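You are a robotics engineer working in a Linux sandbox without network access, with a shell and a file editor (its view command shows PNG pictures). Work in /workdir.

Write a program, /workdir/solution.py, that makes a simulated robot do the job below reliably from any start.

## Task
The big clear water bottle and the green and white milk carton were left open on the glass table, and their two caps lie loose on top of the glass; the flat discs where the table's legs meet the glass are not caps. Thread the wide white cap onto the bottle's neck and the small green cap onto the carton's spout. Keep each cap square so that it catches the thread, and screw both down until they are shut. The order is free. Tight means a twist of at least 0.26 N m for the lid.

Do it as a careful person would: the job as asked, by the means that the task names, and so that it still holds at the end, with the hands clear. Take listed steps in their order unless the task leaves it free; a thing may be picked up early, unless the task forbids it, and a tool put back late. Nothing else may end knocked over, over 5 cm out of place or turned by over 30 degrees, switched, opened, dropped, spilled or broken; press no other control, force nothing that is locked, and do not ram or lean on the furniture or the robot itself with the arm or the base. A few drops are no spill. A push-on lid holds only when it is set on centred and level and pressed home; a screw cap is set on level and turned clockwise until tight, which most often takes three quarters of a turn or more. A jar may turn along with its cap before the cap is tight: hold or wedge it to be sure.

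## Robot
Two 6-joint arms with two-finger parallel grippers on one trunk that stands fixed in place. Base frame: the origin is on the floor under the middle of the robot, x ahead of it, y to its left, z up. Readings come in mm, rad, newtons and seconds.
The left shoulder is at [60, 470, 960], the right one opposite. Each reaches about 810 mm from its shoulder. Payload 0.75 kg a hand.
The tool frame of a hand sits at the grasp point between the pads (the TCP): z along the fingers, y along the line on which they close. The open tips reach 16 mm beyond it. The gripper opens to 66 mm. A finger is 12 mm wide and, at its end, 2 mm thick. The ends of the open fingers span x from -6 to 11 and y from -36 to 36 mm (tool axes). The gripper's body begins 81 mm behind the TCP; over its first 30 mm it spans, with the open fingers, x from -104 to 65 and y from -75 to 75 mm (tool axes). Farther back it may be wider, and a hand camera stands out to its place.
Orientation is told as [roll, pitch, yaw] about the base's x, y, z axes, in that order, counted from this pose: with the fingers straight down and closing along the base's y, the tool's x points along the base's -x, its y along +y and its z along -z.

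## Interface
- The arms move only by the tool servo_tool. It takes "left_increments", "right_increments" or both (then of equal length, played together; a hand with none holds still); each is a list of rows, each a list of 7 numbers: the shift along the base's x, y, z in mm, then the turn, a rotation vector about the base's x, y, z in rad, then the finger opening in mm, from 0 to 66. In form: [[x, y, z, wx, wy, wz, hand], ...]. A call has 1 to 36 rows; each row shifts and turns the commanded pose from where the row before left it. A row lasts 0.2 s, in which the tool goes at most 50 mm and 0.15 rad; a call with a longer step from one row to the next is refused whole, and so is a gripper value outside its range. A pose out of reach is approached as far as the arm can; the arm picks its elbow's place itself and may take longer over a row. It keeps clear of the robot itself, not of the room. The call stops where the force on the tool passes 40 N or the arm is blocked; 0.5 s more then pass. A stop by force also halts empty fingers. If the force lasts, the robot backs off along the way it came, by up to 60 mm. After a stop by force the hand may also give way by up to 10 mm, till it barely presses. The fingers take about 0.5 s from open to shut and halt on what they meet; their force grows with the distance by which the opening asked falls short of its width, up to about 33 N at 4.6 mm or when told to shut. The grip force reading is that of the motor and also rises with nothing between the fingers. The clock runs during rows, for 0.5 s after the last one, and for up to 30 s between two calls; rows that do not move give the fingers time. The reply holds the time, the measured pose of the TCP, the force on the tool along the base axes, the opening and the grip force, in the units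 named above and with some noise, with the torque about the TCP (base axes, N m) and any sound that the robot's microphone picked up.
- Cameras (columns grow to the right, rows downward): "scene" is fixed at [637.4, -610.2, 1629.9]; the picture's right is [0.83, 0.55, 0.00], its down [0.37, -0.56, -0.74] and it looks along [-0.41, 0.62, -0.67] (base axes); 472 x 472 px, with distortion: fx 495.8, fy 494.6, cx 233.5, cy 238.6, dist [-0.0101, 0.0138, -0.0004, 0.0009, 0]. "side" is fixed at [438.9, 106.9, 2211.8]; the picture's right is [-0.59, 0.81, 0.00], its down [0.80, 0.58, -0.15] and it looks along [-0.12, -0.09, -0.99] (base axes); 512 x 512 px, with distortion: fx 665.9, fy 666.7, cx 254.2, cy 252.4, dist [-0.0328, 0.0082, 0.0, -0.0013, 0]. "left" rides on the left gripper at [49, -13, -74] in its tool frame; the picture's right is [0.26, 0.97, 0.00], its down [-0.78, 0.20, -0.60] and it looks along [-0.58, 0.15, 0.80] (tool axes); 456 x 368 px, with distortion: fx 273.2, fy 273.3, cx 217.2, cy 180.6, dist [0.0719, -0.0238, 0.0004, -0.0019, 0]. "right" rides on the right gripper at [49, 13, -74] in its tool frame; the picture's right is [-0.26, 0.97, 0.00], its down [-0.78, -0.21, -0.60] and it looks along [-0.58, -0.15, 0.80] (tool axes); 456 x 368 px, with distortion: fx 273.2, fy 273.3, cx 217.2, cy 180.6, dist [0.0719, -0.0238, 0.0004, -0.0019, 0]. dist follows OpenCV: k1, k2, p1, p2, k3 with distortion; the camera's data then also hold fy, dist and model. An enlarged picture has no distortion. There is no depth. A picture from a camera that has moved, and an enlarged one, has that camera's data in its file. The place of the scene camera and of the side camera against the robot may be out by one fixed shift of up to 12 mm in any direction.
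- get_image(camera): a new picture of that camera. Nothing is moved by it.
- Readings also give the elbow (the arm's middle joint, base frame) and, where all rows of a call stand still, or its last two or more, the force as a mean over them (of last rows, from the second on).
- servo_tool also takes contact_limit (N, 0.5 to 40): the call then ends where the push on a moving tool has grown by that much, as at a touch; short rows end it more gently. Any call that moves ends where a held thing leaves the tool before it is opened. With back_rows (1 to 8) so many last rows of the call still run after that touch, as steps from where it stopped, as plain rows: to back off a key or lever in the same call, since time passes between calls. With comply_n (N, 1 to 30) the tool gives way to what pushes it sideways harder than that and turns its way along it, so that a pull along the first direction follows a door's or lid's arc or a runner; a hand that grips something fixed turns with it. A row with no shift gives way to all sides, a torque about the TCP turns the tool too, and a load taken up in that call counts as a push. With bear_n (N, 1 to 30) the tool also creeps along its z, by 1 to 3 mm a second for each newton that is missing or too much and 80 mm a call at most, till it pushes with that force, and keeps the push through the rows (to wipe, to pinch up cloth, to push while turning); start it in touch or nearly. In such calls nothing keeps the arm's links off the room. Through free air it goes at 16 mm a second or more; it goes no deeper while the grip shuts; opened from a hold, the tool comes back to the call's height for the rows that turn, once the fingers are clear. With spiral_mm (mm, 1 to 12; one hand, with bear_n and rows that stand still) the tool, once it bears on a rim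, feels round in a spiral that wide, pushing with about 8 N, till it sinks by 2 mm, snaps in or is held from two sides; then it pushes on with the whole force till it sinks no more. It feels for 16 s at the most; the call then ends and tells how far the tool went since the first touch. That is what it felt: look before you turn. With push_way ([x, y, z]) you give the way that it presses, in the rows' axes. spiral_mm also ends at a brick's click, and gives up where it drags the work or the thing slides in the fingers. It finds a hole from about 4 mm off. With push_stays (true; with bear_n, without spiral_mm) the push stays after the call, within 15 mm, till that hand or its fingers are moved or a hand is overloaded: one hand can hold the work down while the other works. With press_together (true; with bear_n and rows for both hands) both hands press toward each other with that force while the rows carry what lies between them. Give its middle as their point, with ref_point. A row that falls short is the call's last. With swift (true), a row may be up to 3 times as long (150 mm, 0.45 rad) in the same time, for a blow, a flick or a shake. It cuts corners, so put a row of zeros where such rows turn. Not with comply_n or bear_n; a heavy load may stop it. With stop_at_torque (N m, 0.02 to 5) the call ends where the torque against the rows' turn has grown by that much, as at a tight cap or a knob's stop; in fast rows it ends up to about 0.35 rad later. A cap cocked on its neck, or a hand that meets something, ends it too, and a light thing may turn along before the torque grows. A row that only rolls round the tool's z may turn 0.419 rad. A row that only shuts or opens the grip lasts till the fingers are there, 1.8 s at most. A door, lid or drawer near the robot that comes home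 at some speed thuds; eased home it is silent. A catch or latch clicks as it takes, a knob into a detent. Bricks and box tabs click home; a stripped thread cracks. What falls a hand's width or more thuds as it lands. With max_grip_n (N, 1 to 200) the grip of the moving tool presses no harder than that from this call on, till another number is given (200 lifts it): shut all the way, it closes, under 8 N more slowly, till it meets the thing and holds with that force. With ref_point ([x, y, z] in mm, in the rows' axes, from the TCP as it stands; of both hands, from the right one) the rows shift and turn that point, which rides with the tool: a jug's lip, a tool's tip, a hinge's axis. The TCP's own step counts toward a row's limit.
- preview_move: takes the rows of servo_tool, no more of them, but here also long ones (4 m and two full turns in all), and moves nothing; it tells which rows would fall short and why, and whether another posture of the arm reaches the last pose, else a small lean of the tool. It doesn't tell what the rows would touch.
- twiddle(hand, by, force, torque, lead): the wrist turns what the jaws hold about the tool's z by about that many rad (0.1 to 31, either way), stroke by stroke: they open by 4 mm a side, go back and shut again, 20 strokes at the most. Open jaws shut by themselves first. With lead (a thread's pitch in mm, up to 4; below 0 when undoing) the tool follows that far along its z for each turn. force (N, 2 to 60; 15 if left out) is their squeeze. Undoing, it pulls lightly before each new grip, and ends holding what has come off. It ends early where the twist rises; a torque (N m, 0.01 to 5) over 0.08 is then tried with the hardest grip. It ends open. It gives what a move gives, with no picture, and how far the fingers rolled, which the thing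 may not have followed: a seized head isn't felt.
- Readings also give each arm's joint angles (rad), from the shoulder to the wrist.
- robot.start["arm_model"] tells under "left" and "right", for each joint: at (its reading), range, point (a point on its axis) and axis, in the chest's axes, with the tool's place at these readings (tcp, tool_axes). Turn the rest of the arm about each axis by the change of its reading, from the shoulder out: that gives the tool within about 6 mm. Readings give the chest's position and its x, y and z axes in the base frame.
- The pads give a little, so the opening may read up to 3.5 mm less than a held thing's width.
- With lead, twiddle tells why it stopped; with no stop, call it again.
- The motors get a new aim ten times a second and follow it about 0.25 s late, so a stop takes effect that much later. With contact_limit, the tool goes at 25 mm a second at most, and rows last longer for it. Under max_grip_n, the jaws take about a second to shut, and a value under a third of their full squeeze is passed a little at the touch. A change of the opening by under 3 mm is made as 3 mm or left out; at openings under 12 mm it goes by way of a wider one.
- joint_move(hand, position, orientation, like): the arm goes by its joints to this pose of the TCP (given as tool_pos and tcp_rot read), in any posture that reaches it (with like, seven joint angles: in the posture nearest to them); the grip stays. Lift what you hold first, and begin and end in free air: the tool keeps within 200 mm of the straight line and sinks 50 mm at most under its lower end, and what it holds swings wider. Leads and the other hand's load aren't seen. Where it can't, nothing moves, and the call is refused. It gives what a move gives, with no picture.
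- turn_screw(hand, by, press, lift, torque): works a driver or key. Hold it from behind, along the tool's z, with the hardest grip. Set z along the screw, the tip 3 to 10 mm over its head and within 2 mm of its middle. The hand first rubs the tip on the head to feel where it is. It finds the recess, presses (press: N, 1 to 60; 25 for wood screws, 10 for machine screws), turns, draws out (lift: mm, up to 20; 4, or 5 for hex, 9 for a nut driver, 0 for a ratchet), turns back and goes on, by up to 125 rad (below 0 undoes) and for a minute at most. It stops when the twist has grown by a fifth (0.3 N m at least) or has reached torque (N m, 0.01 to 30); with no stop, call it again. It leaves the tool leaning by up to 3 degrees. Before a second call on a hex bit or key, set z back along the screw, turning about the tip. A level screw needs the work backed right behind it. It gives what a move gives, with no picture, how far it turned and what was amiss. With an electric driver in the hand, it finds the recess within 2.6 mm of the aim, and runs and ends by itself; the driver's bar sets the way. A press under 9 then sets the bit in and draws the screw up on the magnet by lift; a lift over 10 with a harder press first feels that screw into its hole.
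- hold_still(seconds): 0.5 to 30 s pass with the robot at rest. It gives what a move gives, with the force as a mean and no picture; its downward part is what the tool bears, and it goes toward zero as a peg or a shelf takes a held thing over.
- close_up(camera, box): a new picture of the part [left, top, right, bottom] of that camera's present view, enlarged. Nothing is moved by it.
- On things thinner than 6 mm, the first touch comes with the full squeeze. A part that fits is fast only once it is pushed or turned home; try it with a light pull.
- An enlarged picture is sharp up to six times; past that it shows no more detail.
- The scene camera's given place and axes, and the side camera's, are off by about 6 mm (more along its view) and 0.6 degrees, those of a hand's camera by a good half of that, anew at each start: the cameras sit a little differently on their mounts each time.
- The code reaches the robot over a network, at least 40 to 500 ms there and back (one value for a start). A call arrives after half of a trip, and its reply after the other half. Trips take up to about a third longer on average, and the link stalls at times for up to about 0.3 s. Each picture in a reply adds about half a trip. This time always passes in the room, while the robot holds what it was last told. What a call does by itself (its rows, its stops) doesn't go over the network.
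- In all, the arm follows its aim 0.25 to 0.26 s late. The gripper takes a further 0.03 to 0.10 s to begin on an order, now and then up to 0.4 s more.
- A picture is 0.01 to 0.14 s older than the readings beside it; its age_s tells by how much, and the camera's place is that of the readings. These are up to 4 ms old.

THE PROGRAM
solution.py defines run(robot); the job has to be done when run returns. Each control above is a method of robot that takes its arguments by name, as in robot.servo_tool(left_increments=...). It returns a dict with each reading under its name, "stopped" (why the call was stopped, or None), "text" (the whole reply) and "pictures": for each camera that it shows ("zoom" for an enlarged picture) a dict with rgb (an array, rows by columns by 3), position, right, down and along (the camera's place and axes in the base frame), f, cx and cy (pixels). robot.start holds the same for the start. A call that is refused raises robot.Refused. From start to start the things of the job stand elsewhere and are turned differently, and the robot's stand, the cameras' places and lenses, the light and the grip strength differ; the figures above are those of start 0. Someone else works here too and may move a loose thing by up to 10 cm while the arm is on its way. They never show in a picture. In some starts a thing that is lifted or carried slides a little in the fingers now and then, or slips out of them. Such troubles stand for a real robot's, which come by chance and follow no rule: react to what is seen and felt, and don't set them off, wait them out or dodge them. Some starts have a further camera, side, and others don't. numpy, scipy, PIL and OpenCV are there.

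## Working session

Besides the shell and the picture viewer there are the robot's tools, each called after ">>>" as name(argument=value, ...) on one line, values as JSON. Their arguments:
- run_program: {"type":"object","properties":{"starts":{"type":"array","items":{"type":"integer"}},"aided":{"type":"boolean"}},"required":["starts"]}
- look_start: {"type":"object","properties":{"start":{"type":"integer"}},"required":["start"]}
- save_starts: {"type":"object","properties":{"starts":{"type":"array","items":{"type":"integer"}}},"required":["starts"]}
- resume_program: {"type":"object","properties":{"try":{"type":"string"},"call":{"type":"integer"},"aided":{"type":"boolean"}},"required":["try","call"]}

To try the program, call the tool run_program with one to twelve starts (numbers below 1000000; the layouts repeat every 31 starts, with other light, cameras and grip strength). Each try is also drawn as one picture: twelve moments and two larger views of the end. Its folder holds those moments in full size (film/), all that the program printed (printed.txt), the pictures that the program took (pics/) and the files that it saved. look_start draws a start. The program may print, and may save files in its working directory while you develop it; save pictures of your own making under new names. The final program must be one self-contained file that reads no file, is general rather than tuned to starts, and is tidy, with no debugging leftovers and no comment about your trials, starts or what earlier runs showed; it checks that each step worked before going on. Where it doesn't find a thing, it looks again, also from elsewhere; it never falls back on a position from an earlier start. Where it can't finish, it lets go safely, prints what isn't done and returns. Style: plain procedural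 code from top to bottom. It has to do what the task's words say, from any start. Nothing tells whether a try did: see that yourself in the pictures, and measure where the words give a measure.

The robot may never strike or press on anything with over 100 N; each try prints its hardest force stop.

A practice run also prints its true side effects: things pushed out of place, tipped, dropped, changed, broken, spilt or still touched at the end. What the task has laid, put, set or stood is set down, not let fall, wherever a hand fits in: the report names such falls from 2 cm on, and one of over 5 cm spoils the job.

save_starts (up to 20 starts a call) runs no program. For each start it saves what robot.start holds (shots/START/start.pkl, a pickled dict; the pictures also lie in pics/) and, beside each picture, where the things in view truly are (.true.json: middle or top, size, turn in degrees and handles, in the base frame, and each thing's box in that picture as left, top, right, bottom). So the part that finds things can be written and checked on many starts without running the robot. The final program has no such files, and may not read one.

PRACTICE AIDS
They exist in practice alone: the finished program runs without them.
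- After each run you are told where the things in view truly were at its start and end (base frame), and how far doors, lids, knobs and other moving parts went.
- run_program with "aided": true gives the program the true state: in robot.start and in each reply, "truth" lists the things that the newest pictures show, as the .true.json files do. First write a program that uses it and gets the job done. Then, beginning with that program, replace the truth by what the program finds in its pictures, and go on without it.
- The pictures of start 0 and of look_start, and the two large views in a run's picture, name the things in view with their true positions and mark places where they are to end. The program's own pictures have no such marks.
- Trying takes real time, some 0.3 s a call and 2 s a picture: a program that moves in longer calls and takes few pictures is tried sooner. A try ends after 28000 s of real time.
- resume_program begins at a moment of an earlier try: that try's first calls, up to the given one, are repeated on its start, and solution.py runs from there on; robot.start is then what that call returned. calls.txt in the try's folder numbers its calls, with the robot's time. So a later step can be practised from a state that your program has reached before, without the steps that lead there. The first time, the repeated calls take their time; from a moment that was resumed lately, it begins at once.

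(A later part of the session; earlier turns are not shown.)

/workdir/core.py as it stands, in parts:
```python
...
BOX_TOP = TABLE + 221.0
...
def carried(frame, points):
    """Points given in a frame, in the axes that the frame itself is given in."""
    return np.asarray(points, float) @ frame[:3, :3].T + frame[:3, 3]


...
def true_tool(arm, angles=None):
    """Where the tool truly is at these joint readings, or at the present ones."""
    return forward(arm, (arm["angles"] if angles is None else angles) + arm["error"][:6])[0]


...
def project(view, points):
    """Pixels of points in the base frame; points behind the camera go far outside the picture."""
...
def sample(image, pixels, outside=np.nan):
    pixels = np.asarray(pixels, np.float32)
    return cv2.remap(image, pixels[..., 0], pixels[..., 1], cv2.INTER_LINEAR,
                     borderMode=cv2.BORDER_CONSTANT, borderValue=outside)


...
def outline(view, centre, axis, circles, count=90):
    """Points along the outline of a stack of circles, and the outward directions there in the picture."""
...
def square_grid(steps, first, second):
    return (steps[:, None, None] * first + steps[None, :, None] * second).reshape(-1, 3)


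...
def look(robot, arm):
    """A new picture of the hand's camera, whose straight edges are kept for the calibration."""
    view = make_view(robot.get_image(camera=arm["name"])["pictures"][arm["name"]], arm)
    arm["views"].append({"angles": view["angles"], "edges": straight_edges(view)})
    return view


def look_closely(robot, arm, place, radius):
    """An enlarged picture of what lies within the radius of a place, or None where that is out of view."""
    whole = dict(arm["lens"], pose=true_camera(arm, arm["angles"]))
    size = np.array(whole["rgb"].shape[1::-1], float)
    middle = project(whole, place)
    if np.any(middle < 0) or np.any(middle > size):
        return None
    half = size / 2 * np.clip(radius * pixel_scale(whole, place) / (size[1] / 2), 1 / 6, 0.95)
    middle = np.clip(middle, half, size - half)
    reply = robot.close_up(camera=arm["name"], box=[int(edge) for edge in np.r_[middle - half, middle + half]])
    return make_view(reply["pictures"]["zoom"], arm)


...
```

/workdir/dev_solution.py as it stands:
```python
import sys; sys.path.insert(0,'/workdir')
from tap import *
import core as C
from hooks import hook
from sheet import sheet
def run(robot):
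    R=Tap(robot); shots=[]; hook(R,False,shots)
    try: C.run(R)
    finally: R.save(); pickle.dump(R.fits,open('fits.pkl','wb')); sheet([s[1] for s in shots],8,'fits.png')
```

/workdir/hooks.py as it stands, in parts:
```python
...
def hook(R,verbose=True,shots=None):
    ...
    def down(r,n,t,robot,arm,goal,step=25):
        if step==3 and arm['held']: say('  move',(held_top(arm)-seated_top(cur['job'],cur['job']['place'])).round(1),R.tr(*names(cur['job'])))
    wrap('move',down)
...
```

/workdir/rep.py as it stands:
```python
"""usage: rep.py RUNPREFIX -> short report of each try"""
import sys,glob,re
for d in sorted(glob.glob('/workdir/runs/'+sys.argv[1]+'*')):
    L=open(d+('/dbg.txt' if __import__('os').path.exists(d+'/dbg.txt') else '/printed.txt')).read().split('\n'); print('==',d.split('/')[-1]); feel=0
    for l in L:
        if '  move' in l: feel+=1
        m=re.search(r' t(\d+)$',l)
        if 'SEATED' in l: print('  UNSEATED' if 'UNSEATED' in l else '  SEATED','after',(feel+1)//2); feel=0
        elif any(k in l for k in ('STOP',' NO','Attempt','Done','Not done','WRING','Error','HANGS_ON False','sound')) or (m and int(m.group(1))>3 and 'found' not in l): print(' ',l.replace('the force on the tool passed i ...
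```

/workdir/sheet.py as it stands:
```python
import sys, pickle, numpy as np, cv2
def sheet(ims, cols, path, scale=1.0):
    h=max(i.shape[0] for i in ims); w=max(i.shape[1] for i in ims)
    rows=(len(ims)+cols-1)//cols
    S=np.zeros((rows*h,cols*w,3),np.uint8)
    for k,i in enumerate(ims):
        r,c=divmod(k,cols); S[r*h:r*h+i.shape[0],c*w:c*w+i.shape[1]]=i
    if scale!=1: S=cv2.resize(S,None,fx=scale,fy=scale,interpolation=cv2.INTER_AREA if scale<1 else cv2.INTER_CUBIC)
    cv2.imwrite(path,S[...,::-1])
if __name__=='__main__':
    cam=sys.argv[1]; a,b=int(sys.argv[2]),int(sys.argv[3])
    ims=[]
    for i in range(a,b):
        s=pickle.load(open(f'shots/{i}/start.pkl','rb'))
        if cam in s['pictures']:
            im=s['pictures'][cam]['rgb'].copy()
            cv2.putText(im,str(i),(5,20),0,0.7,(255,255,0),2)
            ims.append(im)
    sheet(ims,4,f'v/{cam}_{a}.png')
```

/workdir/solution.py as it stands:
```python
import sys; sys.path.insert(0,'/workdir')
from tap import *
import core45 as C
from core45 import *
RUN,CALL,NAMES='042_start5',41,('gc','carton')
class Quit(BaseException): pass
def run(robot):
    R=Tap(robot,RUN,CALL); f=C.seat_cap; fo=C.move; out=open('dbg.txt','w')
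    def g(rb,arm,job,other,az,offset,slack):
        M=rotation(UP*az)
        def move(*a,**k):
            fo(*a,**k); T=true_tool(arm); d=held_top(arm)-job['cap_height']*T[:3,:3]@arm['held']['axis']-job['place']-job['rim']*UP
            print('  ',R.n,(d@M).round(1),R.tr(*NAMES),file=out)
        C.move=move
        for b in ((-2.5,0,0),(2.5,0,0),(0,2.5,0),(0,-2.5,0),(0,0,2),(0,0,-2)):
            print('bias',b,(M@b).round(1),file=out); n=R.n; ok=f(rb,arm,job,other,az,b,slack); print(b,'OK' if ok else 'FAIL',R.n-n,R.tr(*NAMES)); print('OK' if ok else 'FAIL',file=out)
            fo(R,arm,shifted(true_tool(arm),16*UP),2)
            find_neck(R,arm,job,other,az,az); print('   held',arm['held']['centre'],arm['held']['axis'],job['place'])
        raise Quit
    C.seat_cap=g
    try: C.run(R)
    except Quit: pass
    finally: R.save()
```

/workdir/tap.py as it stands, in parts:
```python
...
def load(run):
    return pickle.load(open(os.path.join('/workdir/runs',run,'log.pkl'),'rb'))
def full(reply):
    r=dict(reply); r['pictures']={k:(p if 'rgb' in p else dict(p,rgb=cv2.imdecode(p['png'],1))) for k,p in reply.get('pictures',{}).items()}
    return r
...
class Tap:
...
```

```bash
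cd /workdir && cp core.py core47.py && sed -i 's/if step==3 and arm/if step in (3,1.5) and arm/' hooks.py && cp dev_solution.py solution.py
```

```text
(no output)
```

>>> run_program(starts=[62,64,66,68,69,70], aided=true)

```text
start 62: the program ran to its end; ended at 513 s after 269 calls; force stops 0; side effects: none; picture: runs/047_start62/film.png
truly, at the start (base frame, mm): big water bottle middle [430.0, 0.0, 894.0], turned -90.0 degrees; milk carton middle [476.0, 197.0, 866.0], turned 40.0 degrees; lid middle [310.0, -130.0, 764.0], turned -90.0 degrees; lid middle [290.0, 100.0, 755.0], turned -90.0 degrees
truly, at the end (base frame, mm): big water bottle middle [430.0, -4.0, 894.0], turned -95.0 degrees; milk carton middle [473.0, 199.0, 866.0], turned 40.0 degrees; lid middle [473.0, 199.0, 981.0], turned 71.0 degrees
Done: the green cap on the carton is shut, with a twist of 0.45 N m.
Done: the white cap on the bottle is shut, with a twist of 0.51 N m.

start 64: the program ran to its end; ended at 412 s after 217 calls; force stops 0; side effects: milk tipped; milk was pushed out of place; picture: runs/047_start64/film.png
truly, at the start (base frame, mm): big water bottle middle [430.0, 50.0, 894.0], turned -90.0 degrees; milk carton middle [383.0, 202.0, 866.0], turned 17.0 degrees; lid middle [310.0, -80.0, 764.0], turned -90.0 degrees; lid middle [290.0, 150.0, 755.0], turned -90.0 degrees
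truly, at the end (base frame, mm): big water bottle middle [437.0, 47.0, 894.0], turned -90.0 degrees; milk carton middle [387.0, 381.0, 784.0], turned -132.0 degrees; lid middle [301.0, 459.0, 784.0], turned -133.0 degrees
Attempt 1 at the green cap on the carton failed: the neck is not where it was
Attempt 2 at the green cap on the carton failed: the cap slipped out of the fingers
Attempt 3 at the green cap on the carton failed: the neck was not seen well enough
Attempt 4 at the green cap on the carton failed: the neck was not seen well enough
Not done: the green cap on the carton is not set on.
Done: the white cap on the bottle is shut, with a twist of 0.60 N m.

start 66: the program ran to its end; ended at 525 s after 296 calls; force stops 0; side effects: none; picture: runs/047_start66/film.png
truly, at the start (base frame, mm): big water bottle middle [430.0, 50.0, 894.0], turned -90.0 degrees; milk carton middle [477.0, 213.0, 866.0], turned -48.0 degrees; lid middle [290.0, 150.0, 755.0], turned -90.0 degrees
truly, at the end (base frame, mm): big water bottle middle [432.0, 51.0, 894.0], turned -93.0 degrees; milk carton middle [481.0, 209.0, 866.0], turned -50.0 degrees; lid middle [481.0, 209.0, 981.0], turned 63.0 degrees
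Attempt 1 at the white cap on the bottle failed: the fingers did not shut on the cap
Done: the green cap on the carton is shut, with a twist of 0.31 N m.
Done: the white cap on the bottle is shut, with a twist of 0.58 N m.

start 68: the program ran to its end; ended at 362 s after 234 calls; force stops 0; side effects: none; picture: runs/047_start68/film.png
truly, at the start (base frame, mm): big water bottle middle [462.0, 80.0, 894.0], turned -178.0 degrees; milk carton middle [436.0, 249.0, 866.0], turned 18.0 degrees
truly, at the end (base frame, mm): big water bottle middle [465.0, 76.0, 894.0], turned -178.0 degrees; milk carton middle [444.0, 249.0, 866.0], turned 16.0 degrees; lid middle [444.0, 249.0, 981.0], turned -166.0 degrees; lid middle [465.0, 76.0, 1027.0], turned 62.0 degrees
Done: the green cap on the carton is shut, with a twist of 0.34 N m.
Done: the white cap on the bottle is shut, with a twist of 0.61 N m.

start 69: the program ran to its end; ended at 355 s after 246 calls; force stops 0; side effects: none; picture: runs/047_start69/film.png
truly, at the start (base frame, mm): big water bottle middle [430.0, -50.0, 894.0], turned -90.0 degrees; milk carton middle [432.0, 155.0, 866.0], turned -180.0 degrees; lid middle [310.0, -180.0, 764.0], turned -90.0 degrees; lid middle [290.0, 50.0, 755.0], turned -90.0 degrees
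truly, at the end (base frame, mm): big water bottle middle [433.0, -52.0, 894.0], turned -89.0 degrees; milk carton middle [438.0, 150.0, 866.0], turned 179.0 degrees; lid middle [438.0, 150.0, 981.0], turned 33.0 degrees
Done: the green cap on the carton is shut, with a twist of 0.35 N m.
Done: the white cap on the bottle is shut, with a twist of 0.53 N m.

start 70: the program ran to its end; ended at 407 s after 238 calls; force stops 0; side effects: none; picture: runs/047_start70/film.png
truly, at the start (base frame, mm): big water bottle middle [430.0, -50.0, 894.0], turned -90.0 degrees; milk carton middle [317.0, 179.0, 866.0], turned 152.0 degrees; lid middle [310.0, -180.0, 764.0], turned -90.0 degrees; lid middle [290.0, 50.0, 755.0], turned -90.0 degrees
truly, at the end (base frame, mm): big water bottle middle [430.0, -42.0, 894.0], turned -89.0 degrees; milk carton middle [314.0, 180.0, 866.0], turned 151.0 degrees; lid middle [314.0, 180.0, 981.0], turned -101.0 degrees
Done: the green cap on the carton is shut, with a twist of 0.38 N m.
Done: the white cap on the bottle is shut, with a twist of 0.63 N m.
```

```bash
cd /workdir; python rep.py 047
```

```text
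== 047_start62
  SEATED after 1
  [123|221] WRING  [464.5 189.7 989.3] tw 0.45 rel 270 turned 268 along 57 gc[472, 198, 981] y13 t0 carton[471, 198, 866] y-17 t0
  [157|298] measure 778 NO
  SEATED after 1
  [243|461] WRING  [ 430.4   -5.9 1042.1] tw 0.51 rel 270 turned 279 along 28 wc[431, -4, 1027] y-77 t0 bottle[431, -4, 894] y-128 t0
  [262|496] WRING  [ 429.6   -6.6 1042. ] tw 0.51 rel 270 turned 273 along 48 wc[431, -4, 1027] y-90 t0 bottle[431, -4, 894] y-141 t0
  [269|513] Done: the green cap on the carton is shut, with a twist of 0.45 N m.
  [269|513] Done: the white cap on the bottle is shut, with a twist of 0.51 N m.
== 047_start64
  SEATED after 1
  [66|114] HANGS_ON False [391.5 201.4 989.2] tw 0.00 rel 66 turned 67 along 13 gc[385, 197, 999] y71 t1 carton[387, 198, 882] y5 t1
  [69|119] measure 983 NO [392.6 211.3 990.5] [4.8 7.  6.7] m0.07 s1.00
  [69|119] Attempt 1 at the green cap on the carton failed: the neck is not where it was
  [75|135] STOP stopped in row 32 (left hand): the held thing left the tool; the commanded pose is now the []
  [75|135] Attempt 2 at the green cap on the carton failed: the cap slipped out of the fingers
  [77|139] LET_GO  [387.7 204.3 983.8] tw 0.00 rel 230 turned 67 along 13 gc[287, 140, 1332] y130 t21 carton[387, 381, 784] y-132 t90
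  [86|162] Attempt 3 at the green cap on the carton failed: the neck was not seen well enough
  [88|170] LET_GO  [446.   34.  982.7] tw 0.00 rel 230 turned 67 along 13 gc[287, 140, 1332] y130 t21 carton[387, 381, 784] y-132 t90
  [98|196] Attempt 4 at the green cap on the carton failed: the neck was not seen well enough
  [100|204] LET_GO  [446.   36.  982.7] tw 0.00 rel 230 turned 67 along 13 gc[287, 140, 1332] y130 t21 carton[387, 381, 784] y-132 t90
  [127|265] measure 778 NO
  SEATED after 1
  [211|398] WRING  [ 443.4   51.7 1043. ] tw 0.60 rel 271 turned 270 along 31 wc[438, 49, 1027] y-10 t0 bottle[438, 49, 894] y-120 t0
  [217|412] Not done: the green cap on the carton is not set on.
  [217|412] Done: the white cap on the bottle is shut, with a twist of 0.60 N m.
== 047_start66
  SEATED after 1
  [113|193] WRING  [479.2 211.9 987.7] tw 0.31 rel 271 turned 276 along 31 gc[481, 211, 981] y33 t0 carton[481, 211, 866] y-79 t0
  [137|241] measure 778 NO
  [173|290] Attempt 1 at the white cap on the bottle failed: the fingers did not shut on the cap
  [202|358] measure 778 NO
  SEATED after 1
  [290|511] WRING  [ 430.    54.3 1043.3] tw 0.58 rel 271 turned 270 along 33 wc[432, 53, 1027] y3 t0 bottle[432, 53, 894] y-123 t0
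  [296|525] Done: the green cap on the carton is shut, with a twist of 0.31 N m.
  [296|525] Done: the white cap on the bottle is shut, with a twist of 0.58 N m.
== 047_start68
  SEATED after 1
  [124|180] WRING  [446.9 260.8 985.7] tw 0.34 rel 270 turned 273 along 54 gc[443, 250, 981] y141 t0 carton[443, 250, 866] y-37 t0
  [150|225] measure 778 NO
  SEATED after 1
  [228|350] WRING  [ 472.1   90.2 1043.1] tw 0.61 rel 271 turned 270 along 25 wc[468, 79, 1027] y38 t0 bottle[468, 79, 894] y158 t0
  [234|362] Done: the green cap on the carton is shut, with a twist of 0.34 N m.
  [234|362] Done: the white cap on the bottle is shut, with a twist of 0.61 N m.
== 047_start69
  SEATED after 1
  [109|151] WRING  [436.6 154.5 986.9] tw 0.35 rel 271 turned 274 along 19 gc[437, 151, 981] y15 t0 carton[437, 151, 866] y162 t0
  [141|207] measure 778 NO
  UNSEATED after 1
  SEATED after 1
  [240|344] WRING  [ 430.7  -55.4 1041.2] tw 0.53 rel 271 turned 270 along 22 wc[432, -51, 1027] y-63 t0 bottle[432, -51, 894] y-110 t0
  [246|355] Done: the green cap on the carton is shut, with a twist of 0.35 N m.
  [246|355] Done: the white cap on the bottle is shut, with a twist of 0.53 N m.
== 047_start70
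  SEATED after 1
  [105|177] WRING  [303.1 175.5 988.4] tw 0.38 rel 270 turned 273 along 21 gc[312, 180, 981] y-121 t0 carton[312, 180, 866] y131 t0
  [137|241] measure 778 NO
  SEATED after 1
  [232|393] WRING  [ 443.2  -40.2 1040.9] tw 0.63 rel 272 turned 270 along 24 wc[430, -43, 1027] y-62 t0 bottle[430, -43, 894] y-113 t0
  [238|406] Done: the green cap on the carton is shut, with a twist of 0.38 N m.
  [238|406] Done: the white cap on the bottle is shut, with a twist of 0.63 N m.
```

```bash
cd /workdir && sed -n 14,50p runs/047_start64/dbg.txt | cut -c1-200; cat > t_hang.py <<'E'
import glob,re,sys
from tap import *
from sheet import sheet
ims=[]
for d in sorted(glob.glob('runs/04[27]_*'))+sorted(glob.glob('runs/039_*')):
    L=load(d[5:])
    for l in open(d+'/dbg.txt' if os.path.exists(d+'/dbg.txt') else d+'/printed.txt'):
        if 'HANGS_ON' in l:
            n=int(re.match(r'\[(\d+)',l).group(1)); im=full(L[n][2])['pictures']['zoom']['rgb'].copy()
            cv2.putText(im,d[5:]+' '+l.split()[2],(3,26),0,0.8,(255,255,0),2); ims.append(im); print(d,l[:150].strip())
sheet(ims,5,'t.png',0.85)
E
python t_hang.py
```

```text
[38|72] held [ 0.9 -0.   5.8] [ 0.18  0.   -0.98] scale 0.998 fit [0.1 0.3 0. ] [0.1 0.9] m0.78 26.1 26.9
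[38|72] FETCH_CAP  [387.7 204.3 983.8] tw 0.00 rel 0 turned 0 along 0 gc[290, 149, 774] y-88 t0 carton[383, 202, 866] y17 t0
[41|83] held [ 0.9 -0.   5.8] [ 0.18  0.   -0.98] scale 0.998 fit [ 0.4 -0.6  0.5] [-0.8  0.2] m0.71 26.1 27.0
[42|83] measure 983 ok [387.7 204.3 983.8] [ 0.1  0.  -0. ] m0.91 s1.00
[48|92]   move [-5.3  6.1  3.7] gc[379, 206, 988] y150 t20 carton[383, 202, 866] y17 t0
[56|101] settle False 8 [ 0.55  0.81 -1.88] [ 0.66  0.43 -0.7 ]
[57|103]   move [-0.3  0.4  3.4] gc[384, 201, 988] y149 t20 carton[384, 200, 867] y17 t1
[58|105] SEATED rel 0 turned 0 along 0 gc[386, 197, 984] y149 t1 carton[384, 199, 867] y17 t1
[60|107]   step 26/27 press 6 [389.7 199.2 990.3] [-10.   8.   6.] e1.41 tw -0.03 strain 0 rel 26 turned 26 along 0 gc[385, 197, 984] y123 t1 carton[384, 199, 867] y17 t1
[62|110]   step 27/27 press 6 [391.  201.2 989.4] [-12.   9.   3.] e1.33 tw -0.06 strain 0 rel 48 turned 49 along 4 gc[386, 198, 984] y97 t1 carton[386, 200, 867] y13 t1
[64|112]   step 27/27 press 6 [391.5 201.4 989.2] [-13.  10.   0.] e1.26 tw -0.02 strain 0 rel 66 turned 67 along 13 gc[386, 198, 984] y71 t1 carton[388, 198, 867] y5 t1
[64|112] TURN_CAP  [391.5 201.4 990.8] tw 0.00 rel 66 turned 67 along 13 gc[386, 198, 984] y71 t1 carton[388, 198, 867] y5 t1
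[66|114] HANGS_ON False [391.5 201.4 989.2] tw 0.00 rel 66 turned 67 along 13 gc[385, 197, 999] y71 t1 carton[387, 198, 882] y5 t1
[68|119] held [ 2.1 -0.   5.2] [ 0.18  0.   -0.98] scale 0.998 fit [-0.1  0.  -0.2] [ 0.8 -0.4] m0.59 26.1 27.4
[69|119] measure 983 NO [392.6 211.3 990.5] [4.8 7.  6.7] m0.07 s1.00
[69|119] Attempt 1 at the green cap on the carton failed: the neck is not where it was
[75|135] STOP stopped in row 32 (left hand): the held thing left the tool; the commanded pose is now the []
[75|135] Attempt 2 at the green cap on the carton failed: the cap slipped out of the fingers
[77|139] LET_GO  [387.7 204.3 983.8] tw 0.00 rel 230 turned 67 along 13 gc[287, 140, 1332] y130 t21 carton[387, 381, 784] y-132 t90
[86|162] found [(array([446.,  34., 983.]), [[304.0, 438.0], [484.0, 320.0], [494.0, 362.0]]), (array([ 436.,   52., 1011.]), [[316.0, -80.0], [288.0, 236.0], [484.0, 52.0]])] gc[287, 140, 1332] y130 
[86|162] plan left -inf 0 0
[86|162] plan right -inf 0 0
[86|162] Attempt 3 at the green cap on the carton failed: the neck was not seen well enough
[88|170] LET_GO  [446.   34.  982.7] tw 0.00 rel 230 turned 67 along 13 gc[287, 140, 1332] y130 t21 carton[387, 381, 784] y-132 t90
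[98|196] found [(array([446.,  36., 983.]), [[302.0, 438.0], [494.0, 362.0], [482.0, 320.0]]), (array([ 436.,   52., 1011.]), [[316.0, -82.0], [286.0, 236.0], [484.0, 52.0]])] gc[287, 140, 1332] y130 
[98|196] plan left -inf 0 0
[98|196] plan right -inf 0 0
[98|196] Attempt 4 at the green cap on the carton failed: the neck was not seen well enough
[100|204] LET_GO  [446.   36.  982.7] tw 0.00 rel 230 turned 67 along 13 gc[287, 140, 1332] y130 t21 carton[387, 381, 784] y-132 t90
[110|230] found [(array([446.,  34., 983.]), [[302.0, 438.0], [494.0, 362.0], [482.0, 320.0]]), (array([ 436.,   52., 1011.]), [[316.0, -80.0], [286.0, 236.0], [484.0, 52.0]])] gc[287, 140, 1332] y130
[110|230] plan left 5.9 300 30
[110|230] plan right -2.3 90 50
[113|238] measure 1011 ok [ 434.8   52.7 1012.8] [-1.2  0.7  2.2] m0.87 s1.00
[116|243] measure 1011 ok [ 434.    52.4 1011.7] [-0.9 -0.1 -0.3] m0.93 s1.00
[119|250] measure 1011 ok [ 434.2   51.8 1011.4] [-0.2 -0.6 -0.5] m0.88 s1.00
[122|256] measure 1011 ok [ 434.1   52.7 1011.7] [-0.2  0.4 -0.1] m0.96 s1.00
[125|259] measure 1011 ok [ 434.    52.6 1011.8] [-0.1  0.3  0. ] m0.90 s1.00
runs/042_start1 [68|101] HANGS_ON True [476.7 128.9 990. ] tw 0.00 rel 79 turned 79 along 1 gc[482, 138, 1001] y-65 t1 carton[480, 138, 884] y96 t1
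runs/042_start29 [55|100] HANGS_ON True [338.7 223.9 988.9] tw 0.00 rel 74 turned 77 along 3 gc[330, 224, 1000] y-89 t1 carton[331, 223, 883] y145 t1
runs/042_start5 [53|93] HANGS_ON True [334.7 189.8 988.5] tw 0.00 rel 79 turned 78 along 2 gc[333, 195, 1000] y85 t1 carton[334, 196, 884] y4 t1
runs/047_start62 [60|124] HANGS_ON True [472.  187.3 989.6] tw 0.00 rel 81 turned 78 along 2 gc[479, 195, 994] y-103 t2 carton[476, 198, 877] y38 t2
runs/047_start64 [66|114] HANGS_ON False [391.5 201.4 989.2] tw 0.00 rel 66 turned 67 along 13 gc[385, 197, 999] y71 t1 carton[387, 198, 882] y5 t1
runs/047_start66 [62|117] HANGS_ON True [479.  211.9 988.5] tw 0.00 rel 69 turned 71 along 9 gc[480, 211, 998] y-103 t1 carton[482, 211, 882] y-57 t1
runs/047_start68 [60|102] HANGS_ON True [442.5 256.7 987.9] tw 0.00 rel 69 turned 71 along 10 gc[437, 244, 1001] y27 t1 carton[439, 245, 884] y8 t1
runs/047_start69 [61|97] HANGS_ON True [435.2 154.9 986.9] tw 0.00 rel 81 turned 81 along 0 gc[436, 150, 1002] y-137 t0 carton[436, 150, 885] y180 t0
runs/047_start70 [56|110] HANGS_ON True [309.7 170.4 988.5] tw 0.00 rel 81 turned 80 along 1 gc[317, 175, 998] y88 t1 carton[317, 176, 881] y151 t1
runs/039_start19 [53|96] HANGS_ON True [385.2 210.  989. ] tw 0.00 rel 63 turned 69 gc[384, 206, 1003] y78 t1 carton[385, 207, 886] y71 t1
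runs/039_start19 [105|177] HANGS_ON True [391.8 205.6 988.4] tw 0.34 rel 270 turned 270 gc[391, 202, 1001] y-156 t0 carton[392, 202, 887] y44 t0
runs/039_start19 [186|296] HANGS_ON True [ 426.6   55.  1044.6] tw 0.00 rel 87 turned 90 wc[425, 52, 1050] y-134 t0 bottle[425, 51, 914] y-93 t0
runs/039_start19 [236|377] HANGS_ON True [ 349.8   68.9 1042. ] tw 0.59 rel 270 turned 270 wc[347, 67, 1047] y30 t0 bottle[346, 66, 913] y-106 t0
runs/039_start29 [63|119] HANGS_ON False [338.2 225.9 990.4] tw 0.00 rel 70 turned 70 gc[328, 223, 1009] y-109 t12 carton[332, 225, 866] y149 t0
runs/039_start29 [97|175] HANGS_ON True [339.5 225.2 990.9] tw 0.00 rel 56 turned 70 gc[332, 229, 1000] y-107 t1 carton[332, 231, 883] y136 t1
runs/039_start29 [174|297] HANGS_ON True [350.9 222.4 986.5] tw 0.42 rel 270 turned 270 gc[345, 224, 1004] y-40 t0 carton[345, 224, 890] y57 t0
runs/039_start29 [273|461] HANGS_ON True [ 497.6  150.6 1045.3] tw 0.00 rel 80 turned 90 wc[495, 149, 1055] y-90 t1 bottle[496, 148, 919] y152 t1
runs/039_start29 [329|558] HANGS_ON True [ 487.8  236.6 1042.9] tw 0.56 rel 269 turned 270 wc[482, 236, 1051] y62 t1 bottle[483, 235, 918] y133 t1
runs/039_start3 [138|219] HANGS_ON True [470.8 142.8 987.7] tw 0.00 rel 70 turned 71 gc[470, 144, 1000] y56 t0 carton[470, 144, 883] y-36 t0
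runs/039_start3 [158|251] HANGS_ON True [465.7 143.  988.2] tw 0.00 rel 224 turned 225 gc[466, 146, 999] y-98 t0 carton[465, 146, 883] y-36 t0
runs/039_start3 [194|300] HANGS_ON True [465.2 157.9 987.8] tw 0.34 rel 269 turned 270 gc[467, 160, 1000] y-162 t0 carton[467, 160, 885] y-55 t0
runs/039_start3 [281|436] HANGS_ON True [ 431.4   -0.9 1044.1] tw 0.00 rel 68 turned 70 wc[431, 0, 1047] y176 t1 bottle[431, -1, 911] y-92 t1
runs/039_start3 [315|502] HANGS_ON True [ 424.   -11.8 1044.1] tw 0.00 rel 68 turned 70 wc[422, -9, 1049] y177 t0 bottle[422, -10, 913] y-91 t0
runs/039_start3 [344|563] HANGS_ON True [ 404.3  -24.9 1044.1] tw 0.00 rel 67 turned 70 wc[402, -24, 1047] y179 t0 bottle[402, -25, 911] y-90 t0
runs/039_start3 [381|632] HANGS_ON True [ 387.3  -43.3 1044.1] tw 0.00 rel 67 turned 70 wc[386, -45, 1049] y-180 t0 bottle[385, -45, 914] y-89 t0
runs/039_start3 [437|722] HANGS_ON True [ 347.9  -77.5 1041.5] tw 0.61 rel 268 turned 270 wc[348, -78, 1053] y-35 t1 bottle[349, -77, 919] y-103 t1
runs/039_start5 [136|203] HANGS_ON True [330.7 192.  988.8] tw 0.00 rel 53 turned 71 gc[327, 196, 1004] y-75 t1 carton[326, 195, 887] y-13 t0
runs/039_start5 [187|277] HANGS_ON True [332.7 193.7 988.9] tw 0.45 rel 271 turned 270 gc[332, 197, 1004] y45 t0 carton[332, 197, 889] y-35 t0
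runs/039_start5 [324|472] HANGS_ON True [ 483.4   -3.4 1044. ] tw 0.00 rel 68 turned 70 wc[481, 5, 1051] y165 t0 bottle[481, 5, 915] y-92 t0
runs/039_start5 [355|535] HANGS_ON True [ 477.3  -11.2 1044. ] tw 0.00 rel 69 turned 70 wc[475, -5, 1047] y165 t1 bottle[474, -4, 911] y-91 t1
runs/039_start5 [396|608] HANGS_ON True [ 465.9  -22.2 1043.8] tw 0.00 rel 69 turned 70 wc[463, -15, 1047] y166 t0 bottle[463, -16, 911] y-90 t0
runs/039_start5 [436|680] HANGS_ON True [ 456.8  -29.3 1043.5] tw 0.00 rel 69 turned 70 wc[455, -23, 1047] y167 t0 bottle[454, -23, 911] y-89 t0
```

View /workdir/t.png

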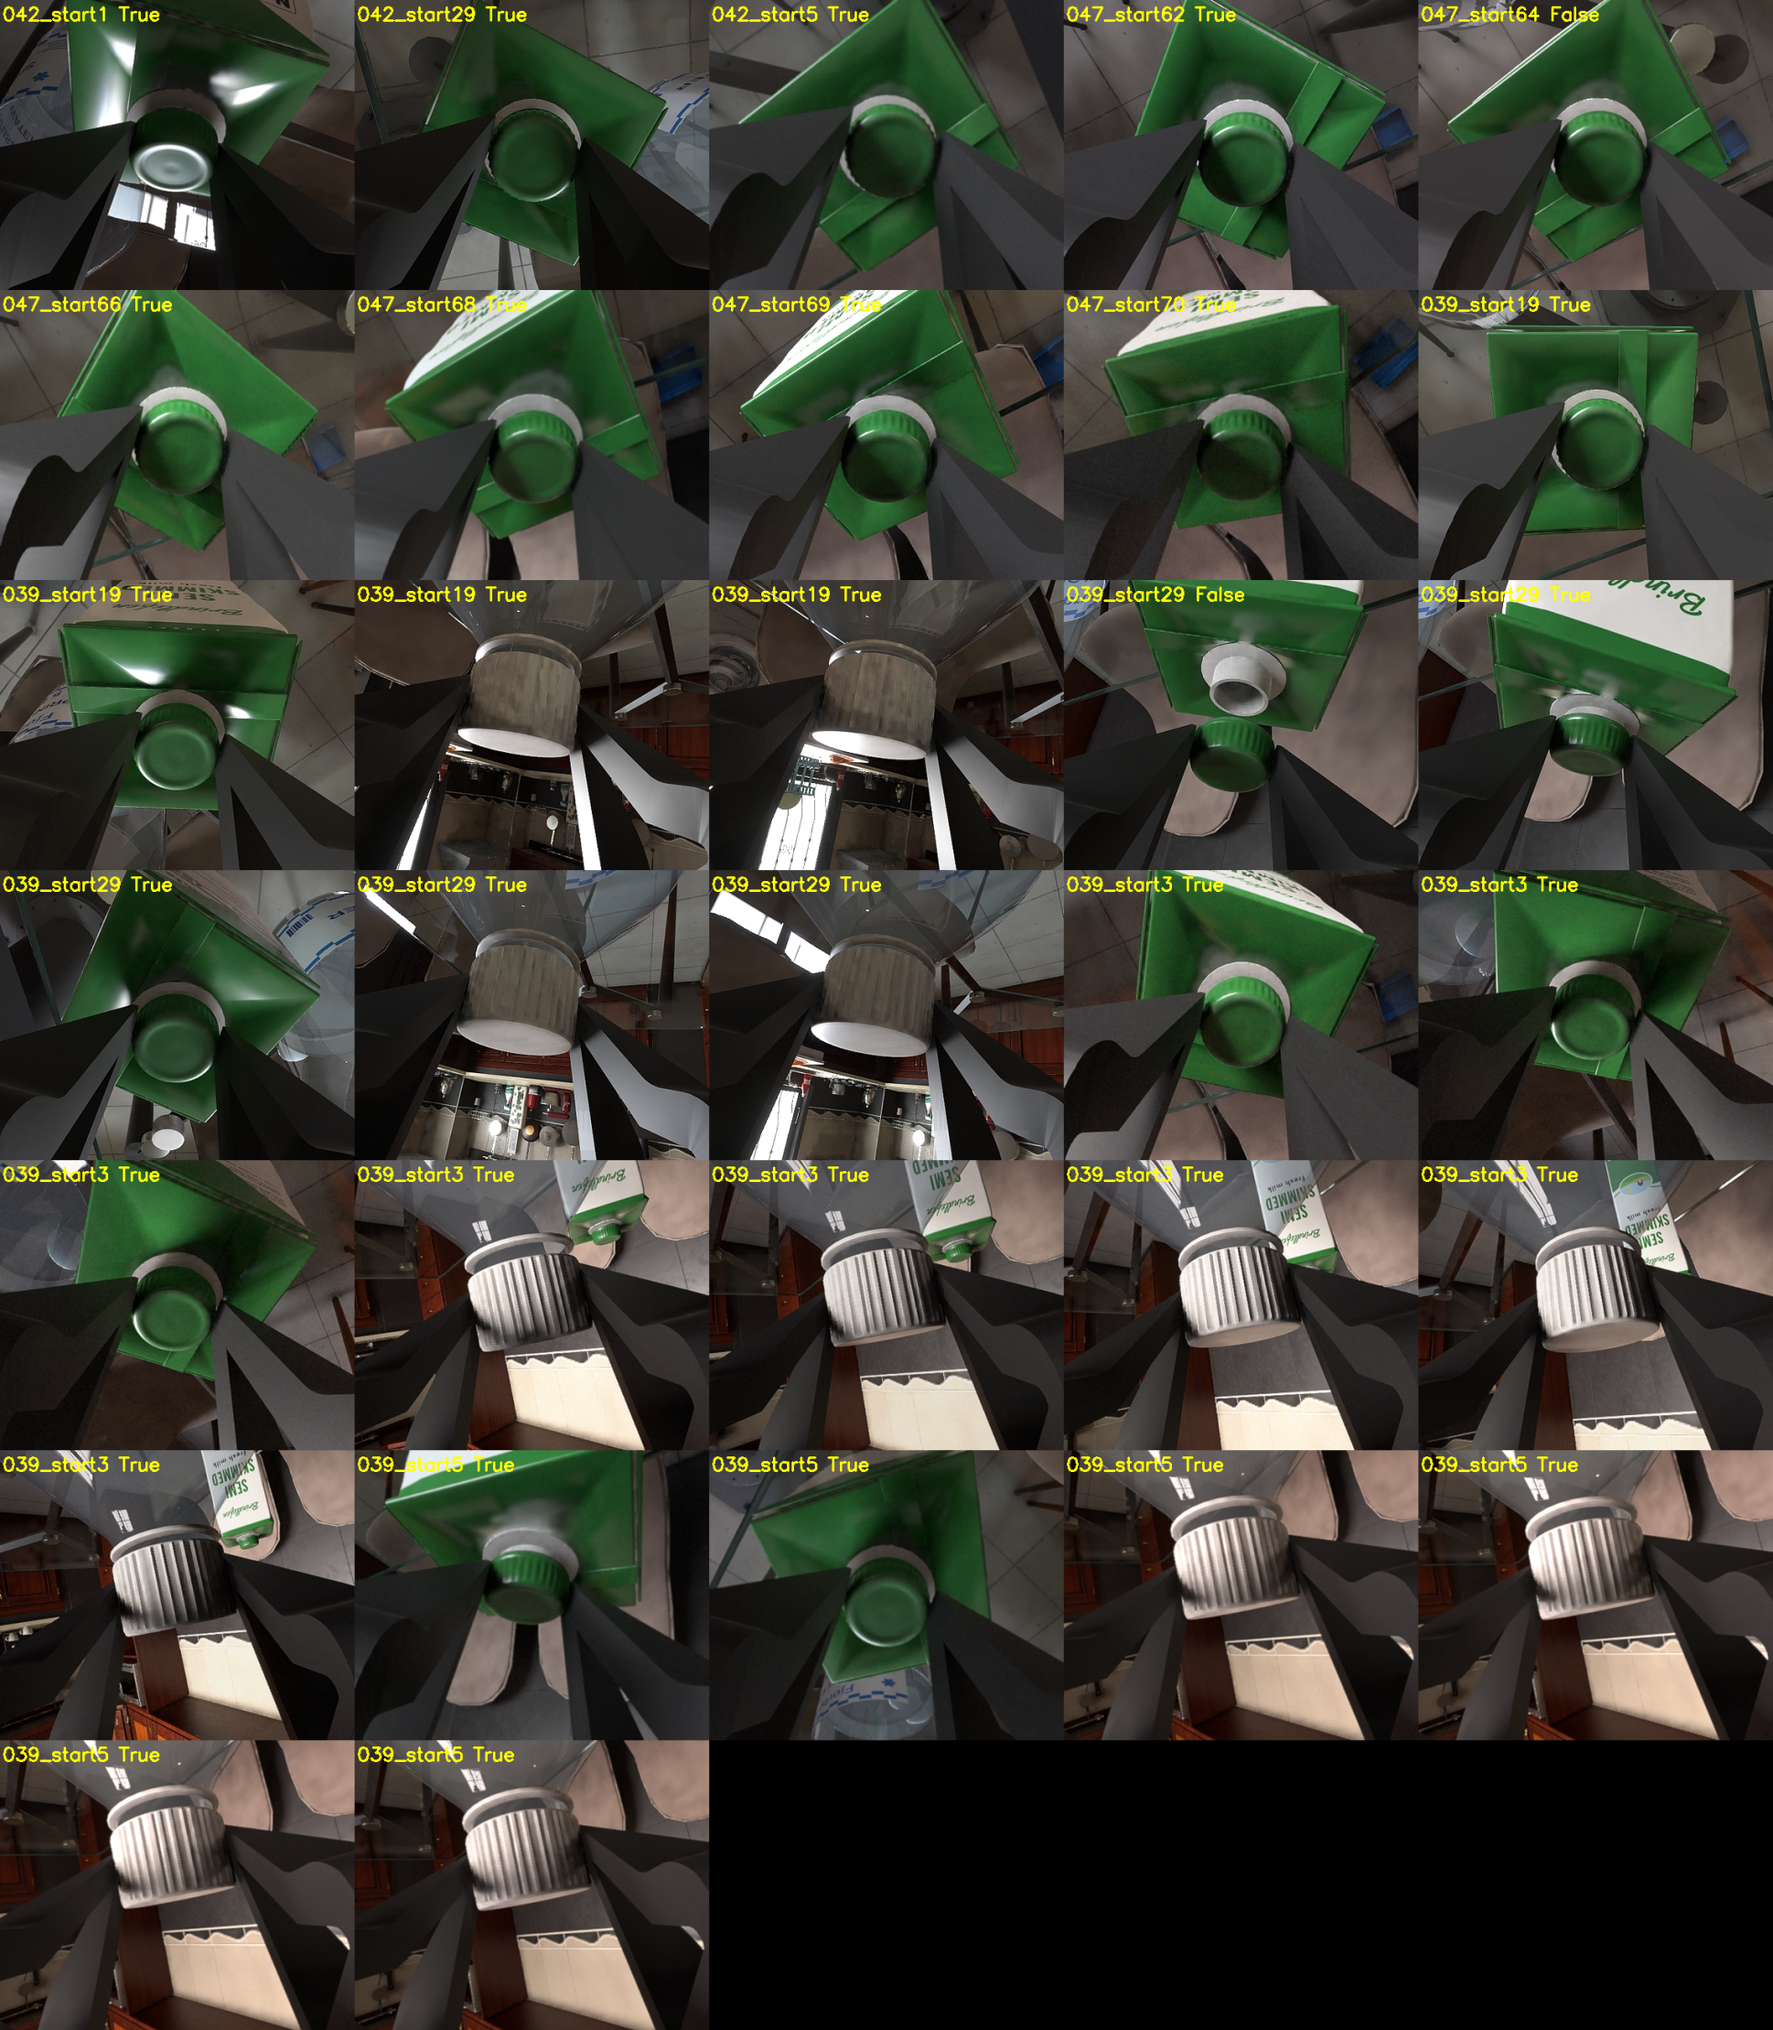

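```bash
cd /workdir && cat > t_hang2.py <<'E'
import glob,re,sys
from tap import *
import core as C
from core import *
def from_above(view, middle):
    steps = np.arange(-55, 55.1, 0.5)
    pixels = project(view, middle + square_grid(steps, *np.eye(3)[:2])).reshape(len(steps), -1, 2)
    return cv2.GaussianBlur(sample(np.where(view["free"] > 0.5, view["green"], np.nan), pixels), (0, 0), 1.5)
def unlike(a,b):
    a,b=np.clip(a,0,0.4),np.clip(b,0,0.4)
    return min(np.nanmean(np.abs(a-np.roll(b,(i,j),(0,1)))) for i in range(-10,11,2) for j in range(-10,11,2))
class Q(BaseException): pass
import core47 as O
for run in sys.argv[1:]:
    R=Tap(None,run); seen=[]
    f=getattr(O,'lc',O.look_closely); O.lc=f
    def lc(robot,arm,place,radius):
        v=f(robot,arm,place,radius)
        if arm['held']:
            circles=[(r+2,h) for r,h in arm['held']['shape']['outlines'][0][0]]; T=true_tool(arm)
            cv2.fillConvexPoly(v['free'],project(v,outline(v,carried(T,arm['held']['centre']),T[:3,:3]@arm['held']['axis'],circles)[0]).astype(np.int32),0.0)
        seen.append(v); return v
    O.look_closely=lc
    h=getattr(O,'ho',O.hangs_on); O.ho=h
    def ho(robot,arm,job):
        m=np.r_[job['place'][:2],BOX_TOP]; r=h(robot,arm,job); a,b=seen[-2:]
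        print(run,r,[round(unlike(from_above(a,m),from_above(v,m)),4) for v in (dict(b,pose=a['pose']),b)],(b['pose']-a['pose'])[:3,3],flush=True); raise Q
    O.hangs_on=ho
    try: O.run(R)
    except Q: pass
E
python t_hang2.py 047_start62 047_start64 047_start66 047_start68 047_start69 047_start70; grep -n -A22 "^\[137" runs/047_start66/dbg.txt | cut -c1-220
```

```text
047_start62 True [np.float32(0.0024), np.float32(0.0389)] [ 0.4  -0.15  9.77]
047_start64 True [np.float32(0.0032), np.float32(0.0395)] [-0.42 -0.95 15.16]
047_start66 True [np.float32(0.0084), np.float32(0.0523)] [-0.19 -0.49 14.85]
047_start68 True [np.float32(0.0056), np.float32(0.0485)] [-1.02 -0.26 17.45]
047_start69 True [np.float32(0.0023), np.float32(0.0416)] [ 0.55 -0.06 18.74]
047_start70 True [np.float32(0.0023), np.float32(0.0364)] [-1.2  -0.21 14.74]
69:[137|241] measure 778 NO
70-[140|245] measure 778 ok [283.  242.3 772.1] [-3.   6.3 -6.1] m0.43 s1.00
71-[143|248] measure 778 ok [283.1 243.  773.2] [-0.9  0.  -1.2] m0.42 s1.00
72-[154|265] settle False 8 [ 2.99 -0.55  3.43] [ 0.01 -0.75  0.4 ]
73-[163|276] settle False 8 [ 2.58 -0.35  1.24] [ 0.51 -0.46  0.15]
74-[172|288] settle False 8 [-0.56 -0.3  -0.26] [-0.32  0.28 -0.02]
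75-[173|290] Attempt 1 at the white cap on the bottle failed: the fingers did not shut on the cap
76-[175|294] LET_GO  [ 427.1   51.1 1011. ] tw 0.00 rel 0 turned 0 along 0 wc[310, -80, 764] y-90 t0 bottle[430, 50, 894] y-90 t0
77-[185|322] found [(array([479., 210., 988.]), [[294.0, 150.0], [452.0, 206.0], [486.0, 172.0]]), (array([ 428.,   50., 1011.]), [[308.0, -82.0], [282.0, 238.0], [284.0, -128.0]])] gc[481, 209, 981] y63 t0 carton[481, 2
78-[185|322] plan left 4.3 300 30
79-[185|322] plan right -0.6 130 50
80-[188|328] measure 1011 ok [ 427.4   51.7 1012.5] [-0.6  1.7  1.9] m0.79 s1.00
81-[191|334] measure 1011 ok [ 426.8   51.6 1011.6] [-0.7  0.  -0.3] m0.93 s1.00
82-[194|341] measure 1011 ok [ 427.1   51.4 1011.4] [ 0.  -0.2 -0.3] m0.89 s1.00
83-[197|348] measure 1011 ok [ 427.5   52.  1011.8] [0.4 0.5 0.1] m0.98 s1.00
84-[200|352] measure 1011 ok [ 427.    51.8 1012. ] [-0.2  0.2  0.3] m0.94 s1.00
85-[200|352] neck [ 427.19   51.7  1011.79] err [-0.8 -0.1  0.   2.4  0.5 -1.3 -0.4 -0.3 -0. ] [-4.2  2.3 -3.1]
86-[200|352] plan left 4.3 300 30
87-[202|358] measure 778 NO
88-[205|361] measure 778 ok [307.6 -76.8 780.4] [-0.4  5.2  2.2] m0.98 s1.00
89-[208|364] measure 778 ok [307.7 -76.7 779.6] [-0.   0.1 -0.2] m0.79 s1.00
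90-[218|378] held [-6.  -0.  -6.1] [-0.5  -0.   -0.86] scale 0.995 fit [ 0.2 -0.3 -0.2] [ 0.4 -0.8] m0.73 44.1 33.1
91-[220|381] held [-6.  -0.  -6.1] [-0.5  -0.   -0.86] scale 0.995 fit [ 0.2 -0.3 -0.2] [ 0.5 -1.4] m0.73 44.1 32.8
```

```bash
cd /workdir && grep -h "found" runs/04[27]_*/dbg.txt | cut -c1-330; grep -h "measure 7[67]" runs/04[27]_*/dbg.txt runs/039*/dbg.txt runs/039*/printed.txt| grep -v " NO$" | awk '{print $3,$4,$(NF-1),$NF}' | sort | tr '\n' ';'; python - <<'E'
from tap import *
from sheet import sheet
L=load('047_start66'); ims=[]
for n in (2,4,6,7,136,137,139,140,143,205,208):
    m,k,r=L[n]
    for c,p in full(r)['pictures'].items():
        if m in('close_up','get_image'):
            im=p['rgb'].copy(); cv2.putText(im,str(n),(3,26),0,0.9,(255,255,0),2); ims.append(im)
sheet(ims,4,'t.png')
E
```

```text
[8|20] found [(array([478., 124., 983.]), [[288.0, 42.0], [556.0, 134.0], [570.0, -28.0]]), (array([ 426.,  -60., 1011.]), [[310.0, -190.0], [282.0, 130.0], [284.0, -226.0]])] gc[290, 50, 755] y-90 t0 carton[480, 134, 866] y97 t0 wc[310, -180, 764] y-90 t0 bottle[430, -50, 894] y-90 t0
[7|18] found [(array([338., 228., 983.]), [[300.0, 154.0], [350.0, 284.0], [420.0, 258.0]]), (array([ 498.,  152., 1011.]), [[320.0, -78.0], [376.0, 252.0], [398.0, 298.0]])] gc[290, 150, 755] y-90 t0 carton[332, 225, 866] y150 t0 bottle[491, 150, 894] y160 t0
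[7|17] found [(array([332., 186., 983.]), [[342.0, 88.0], [334.0, 230.0], [336.0, 200.0]]), (array([ 482.,  -10., 1011.]), [[362.0, -150.0], [330.0, -198.0], [364.0, 190.0]])] gc[340, 100, 755] y-90 t0 carton[331, 195, 866] y5 t0 bottle[480, 0, 894] y-90 t0
[8|24] found [(array([466., 184., 983.]), [[278.0, 88.0], [612.0, 200.0], [566.0, 258.0]]), (array([ 420.,  -12., 1011.]), [[300.0, -146.0], [586.0, 234.0], [274.0, -186.0]])] gc[290, 100, 755] y-90 t0 carton[476, 197, 866] y40 t0 wc[310, -130, 764] y-90 t0 bottle[430, 0, 894] y-90 t0
[8|21] found [(array([386., 204., 983.]), [[292.0, 152.0], [416.0, 168.0], [482.0, 232.0]]), (array([ 434.,   52., 1011.]), [[314.0, -82.0], [284.0, 240.0], [442.0, 216.0]])] gc[290, 150, 755] y-90 t0 carton[383, 202, 866] y17 t0 wc[310, -80, 764] y-90 t0 bottle[430, 50, 894] y-90 t0
[86|162] found [(array([446.,  34., 983.]), [[304.0, 438.0], [484.0, 320.0], [494.0, 362.0]]), (array([ 436.,   52., 1011.]), [[316.0, -80.0], [288.0, 236.0], [484.0, 52.0]])] gc[287, 140, 1332] y130 t21 carton[387, 381, 784] y-132 t90 wc[310, -80, 764] y-90 t0 bottle[430, 50, 894] y-90 t0
[98|196] found [(array([446.,  36., 983.]), [[302.0, 438.0], [494.0, 362.0], [482.0, 320.0]]), (array([ 436.,   52., 1011.]), [[316.0, -82.0], [286.0, 236.0], [484.0, 52.0]])] gc[287, 140, 1332] y130 t21 carton[387, 381, 784] y-132 t90 wc[310, -80, 764] y-90 t0 bottle[430, 50, 894] y-90 t0
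[110|230] found [(array([446.,  34., 983.]), [[302.0, 438.0], [494.0, 362.0], [482.0, 320.0]]), (array([ 436.,   52., 1011.]), [[316.0, -80.0], [286.0, 236.0], [484.0, 52.0]])] gc[287, 140, 1332] y130 t21 carton[387, 381, 784] y-132 t90 wc[310, -80, 764] y-90 t0 bottle[430, 50, 894] y-90 t0
[7|18] found [(array([482., 212., 983.]), [[294.0, 150.0], [452.0, 206.0], [486.0, 172.0]]), (array([ 432.,   50., 1011.]), [[286.0, 236.0], [316.0, -84.0], [286.0, -142.0]])] gc[290, 150, 755] y-90 t0 carton[477, 213, 866] y-48 t0 bottle[430, 50, 894] y-90 t0
[185|322] found [(array([479., 210., 988.]), [[294.0, 150.0], [452.0, 206.0], [486.0, 172.0]]), (array([ 428.,   50., 1011.]), [[308.0, -82.0], [282.0, 238.0], [284.0, -128.0]])] gc[481, 209, 981] y63 t0 carton[481, 209, 866] y-50 t0 wc[310, -80, 764] y-90 t0 bottle[430, 50, 894] y-90 t0
[7|17] found [(array([440., 264., 983.]), [[294.0, 114.0], [494.0, 254.0], [568.0, 402.0]]), (array([ 466.,   96., 1011.]), [[316.0, -118.0], [522.0, 300.0], [546.0, 354.0]])] carton[436, 249, 866] y18 t0 bottle[462, 80, 894] y-178 t0
[8|20] found [(array([434., 162., 983.]), [[294.0, 58.0], [486.0, 192.0], [568.0, 158.0]]), (array([ 434.,  -40., 1011.]), [[314.0, -182.0], [510.0, 158.0], [538.0, 194.0]])] gc[290, 50, 755] y-90 t0 carton[432, 155, 866] y-180 t0 wc[310, -180, 764] y-90 t0 bottle[430, -50, 894] y-90 t0
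[8|21] found [(array([310., 174., 983.]), [[284.0, 40.0], [340.0, 176.0], [304.0, 198.0]]), (array([ 420.,  -54., 1011.]), [[306.0, -184.0], [274.0, 134.0], [330.0, 166.0]])] gc[290, 50, 755] y-90 t0 carton[317, 179, 866] y152 t0 wc[310, -180, 764] y-90 t0 bottle[430, -50, 894] y-90 t0
761 ok m0.74 s1.00;761 ok m0.76 s1.00;761 ok m0.79 s1.00;761 ok m0.83 s1.00;761 ok m0.86 s1.00;761 ok m0.88 s1.00;761 ok m0.88 s1.00;761 ok m0.89 s1.00;761 ok m0.89 s1.00;761 ok m0.90 s1.00;761 ok m0.90 s1.00;761 ok m0.91 s1.00;761 ok m0.91 s1.00;761 ok m0.92 s1.00;761 ok m0.93 s1.00;761 ok m0.93 s1.00;761 ok m0.94 s1.00;761 ok m0.94 s1.00;761 ok m0.97 s1.00;761 ok m0.99 s1.00;761 ok m0.99 s1.00;761 ok m1.00 s1.00;761 ok m1.00 s1.00;761 ok m1.00 s1.00;761 ok m1.00 s1.00;778 ok m0.42 s1.00;778 ok m0.43 s1.00;778 ok m0.53 s1.00;778 ok m0.64 s1.00;778 ok m0.70 s1.00;778 ok m0.71 s1.00;778 ok m0.73 s1.00;778 ok m0.73 s1.00;778 ok m0.77 s1.00;778 ok m0.79 s1.00;778 ok m0.81 s1.00;778 ok m0.83 s1.00;778 ok m0.88 s1.00;778 ok m0.89 s1.00;778 ok m0.90 s1.00;778 ok m0.91 s1.00;778 ok m0.91 s1.00;778 ok m0.92 s1.00;778 ok m0.94 s1.00;778 ok m0.94 s1.00;778 ok m0.96 s1.00;778 ok m0.97 s1.00;778 ok m0.98 s1.00;grep: runs/039*/dbg.txt: No such file or directory
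```

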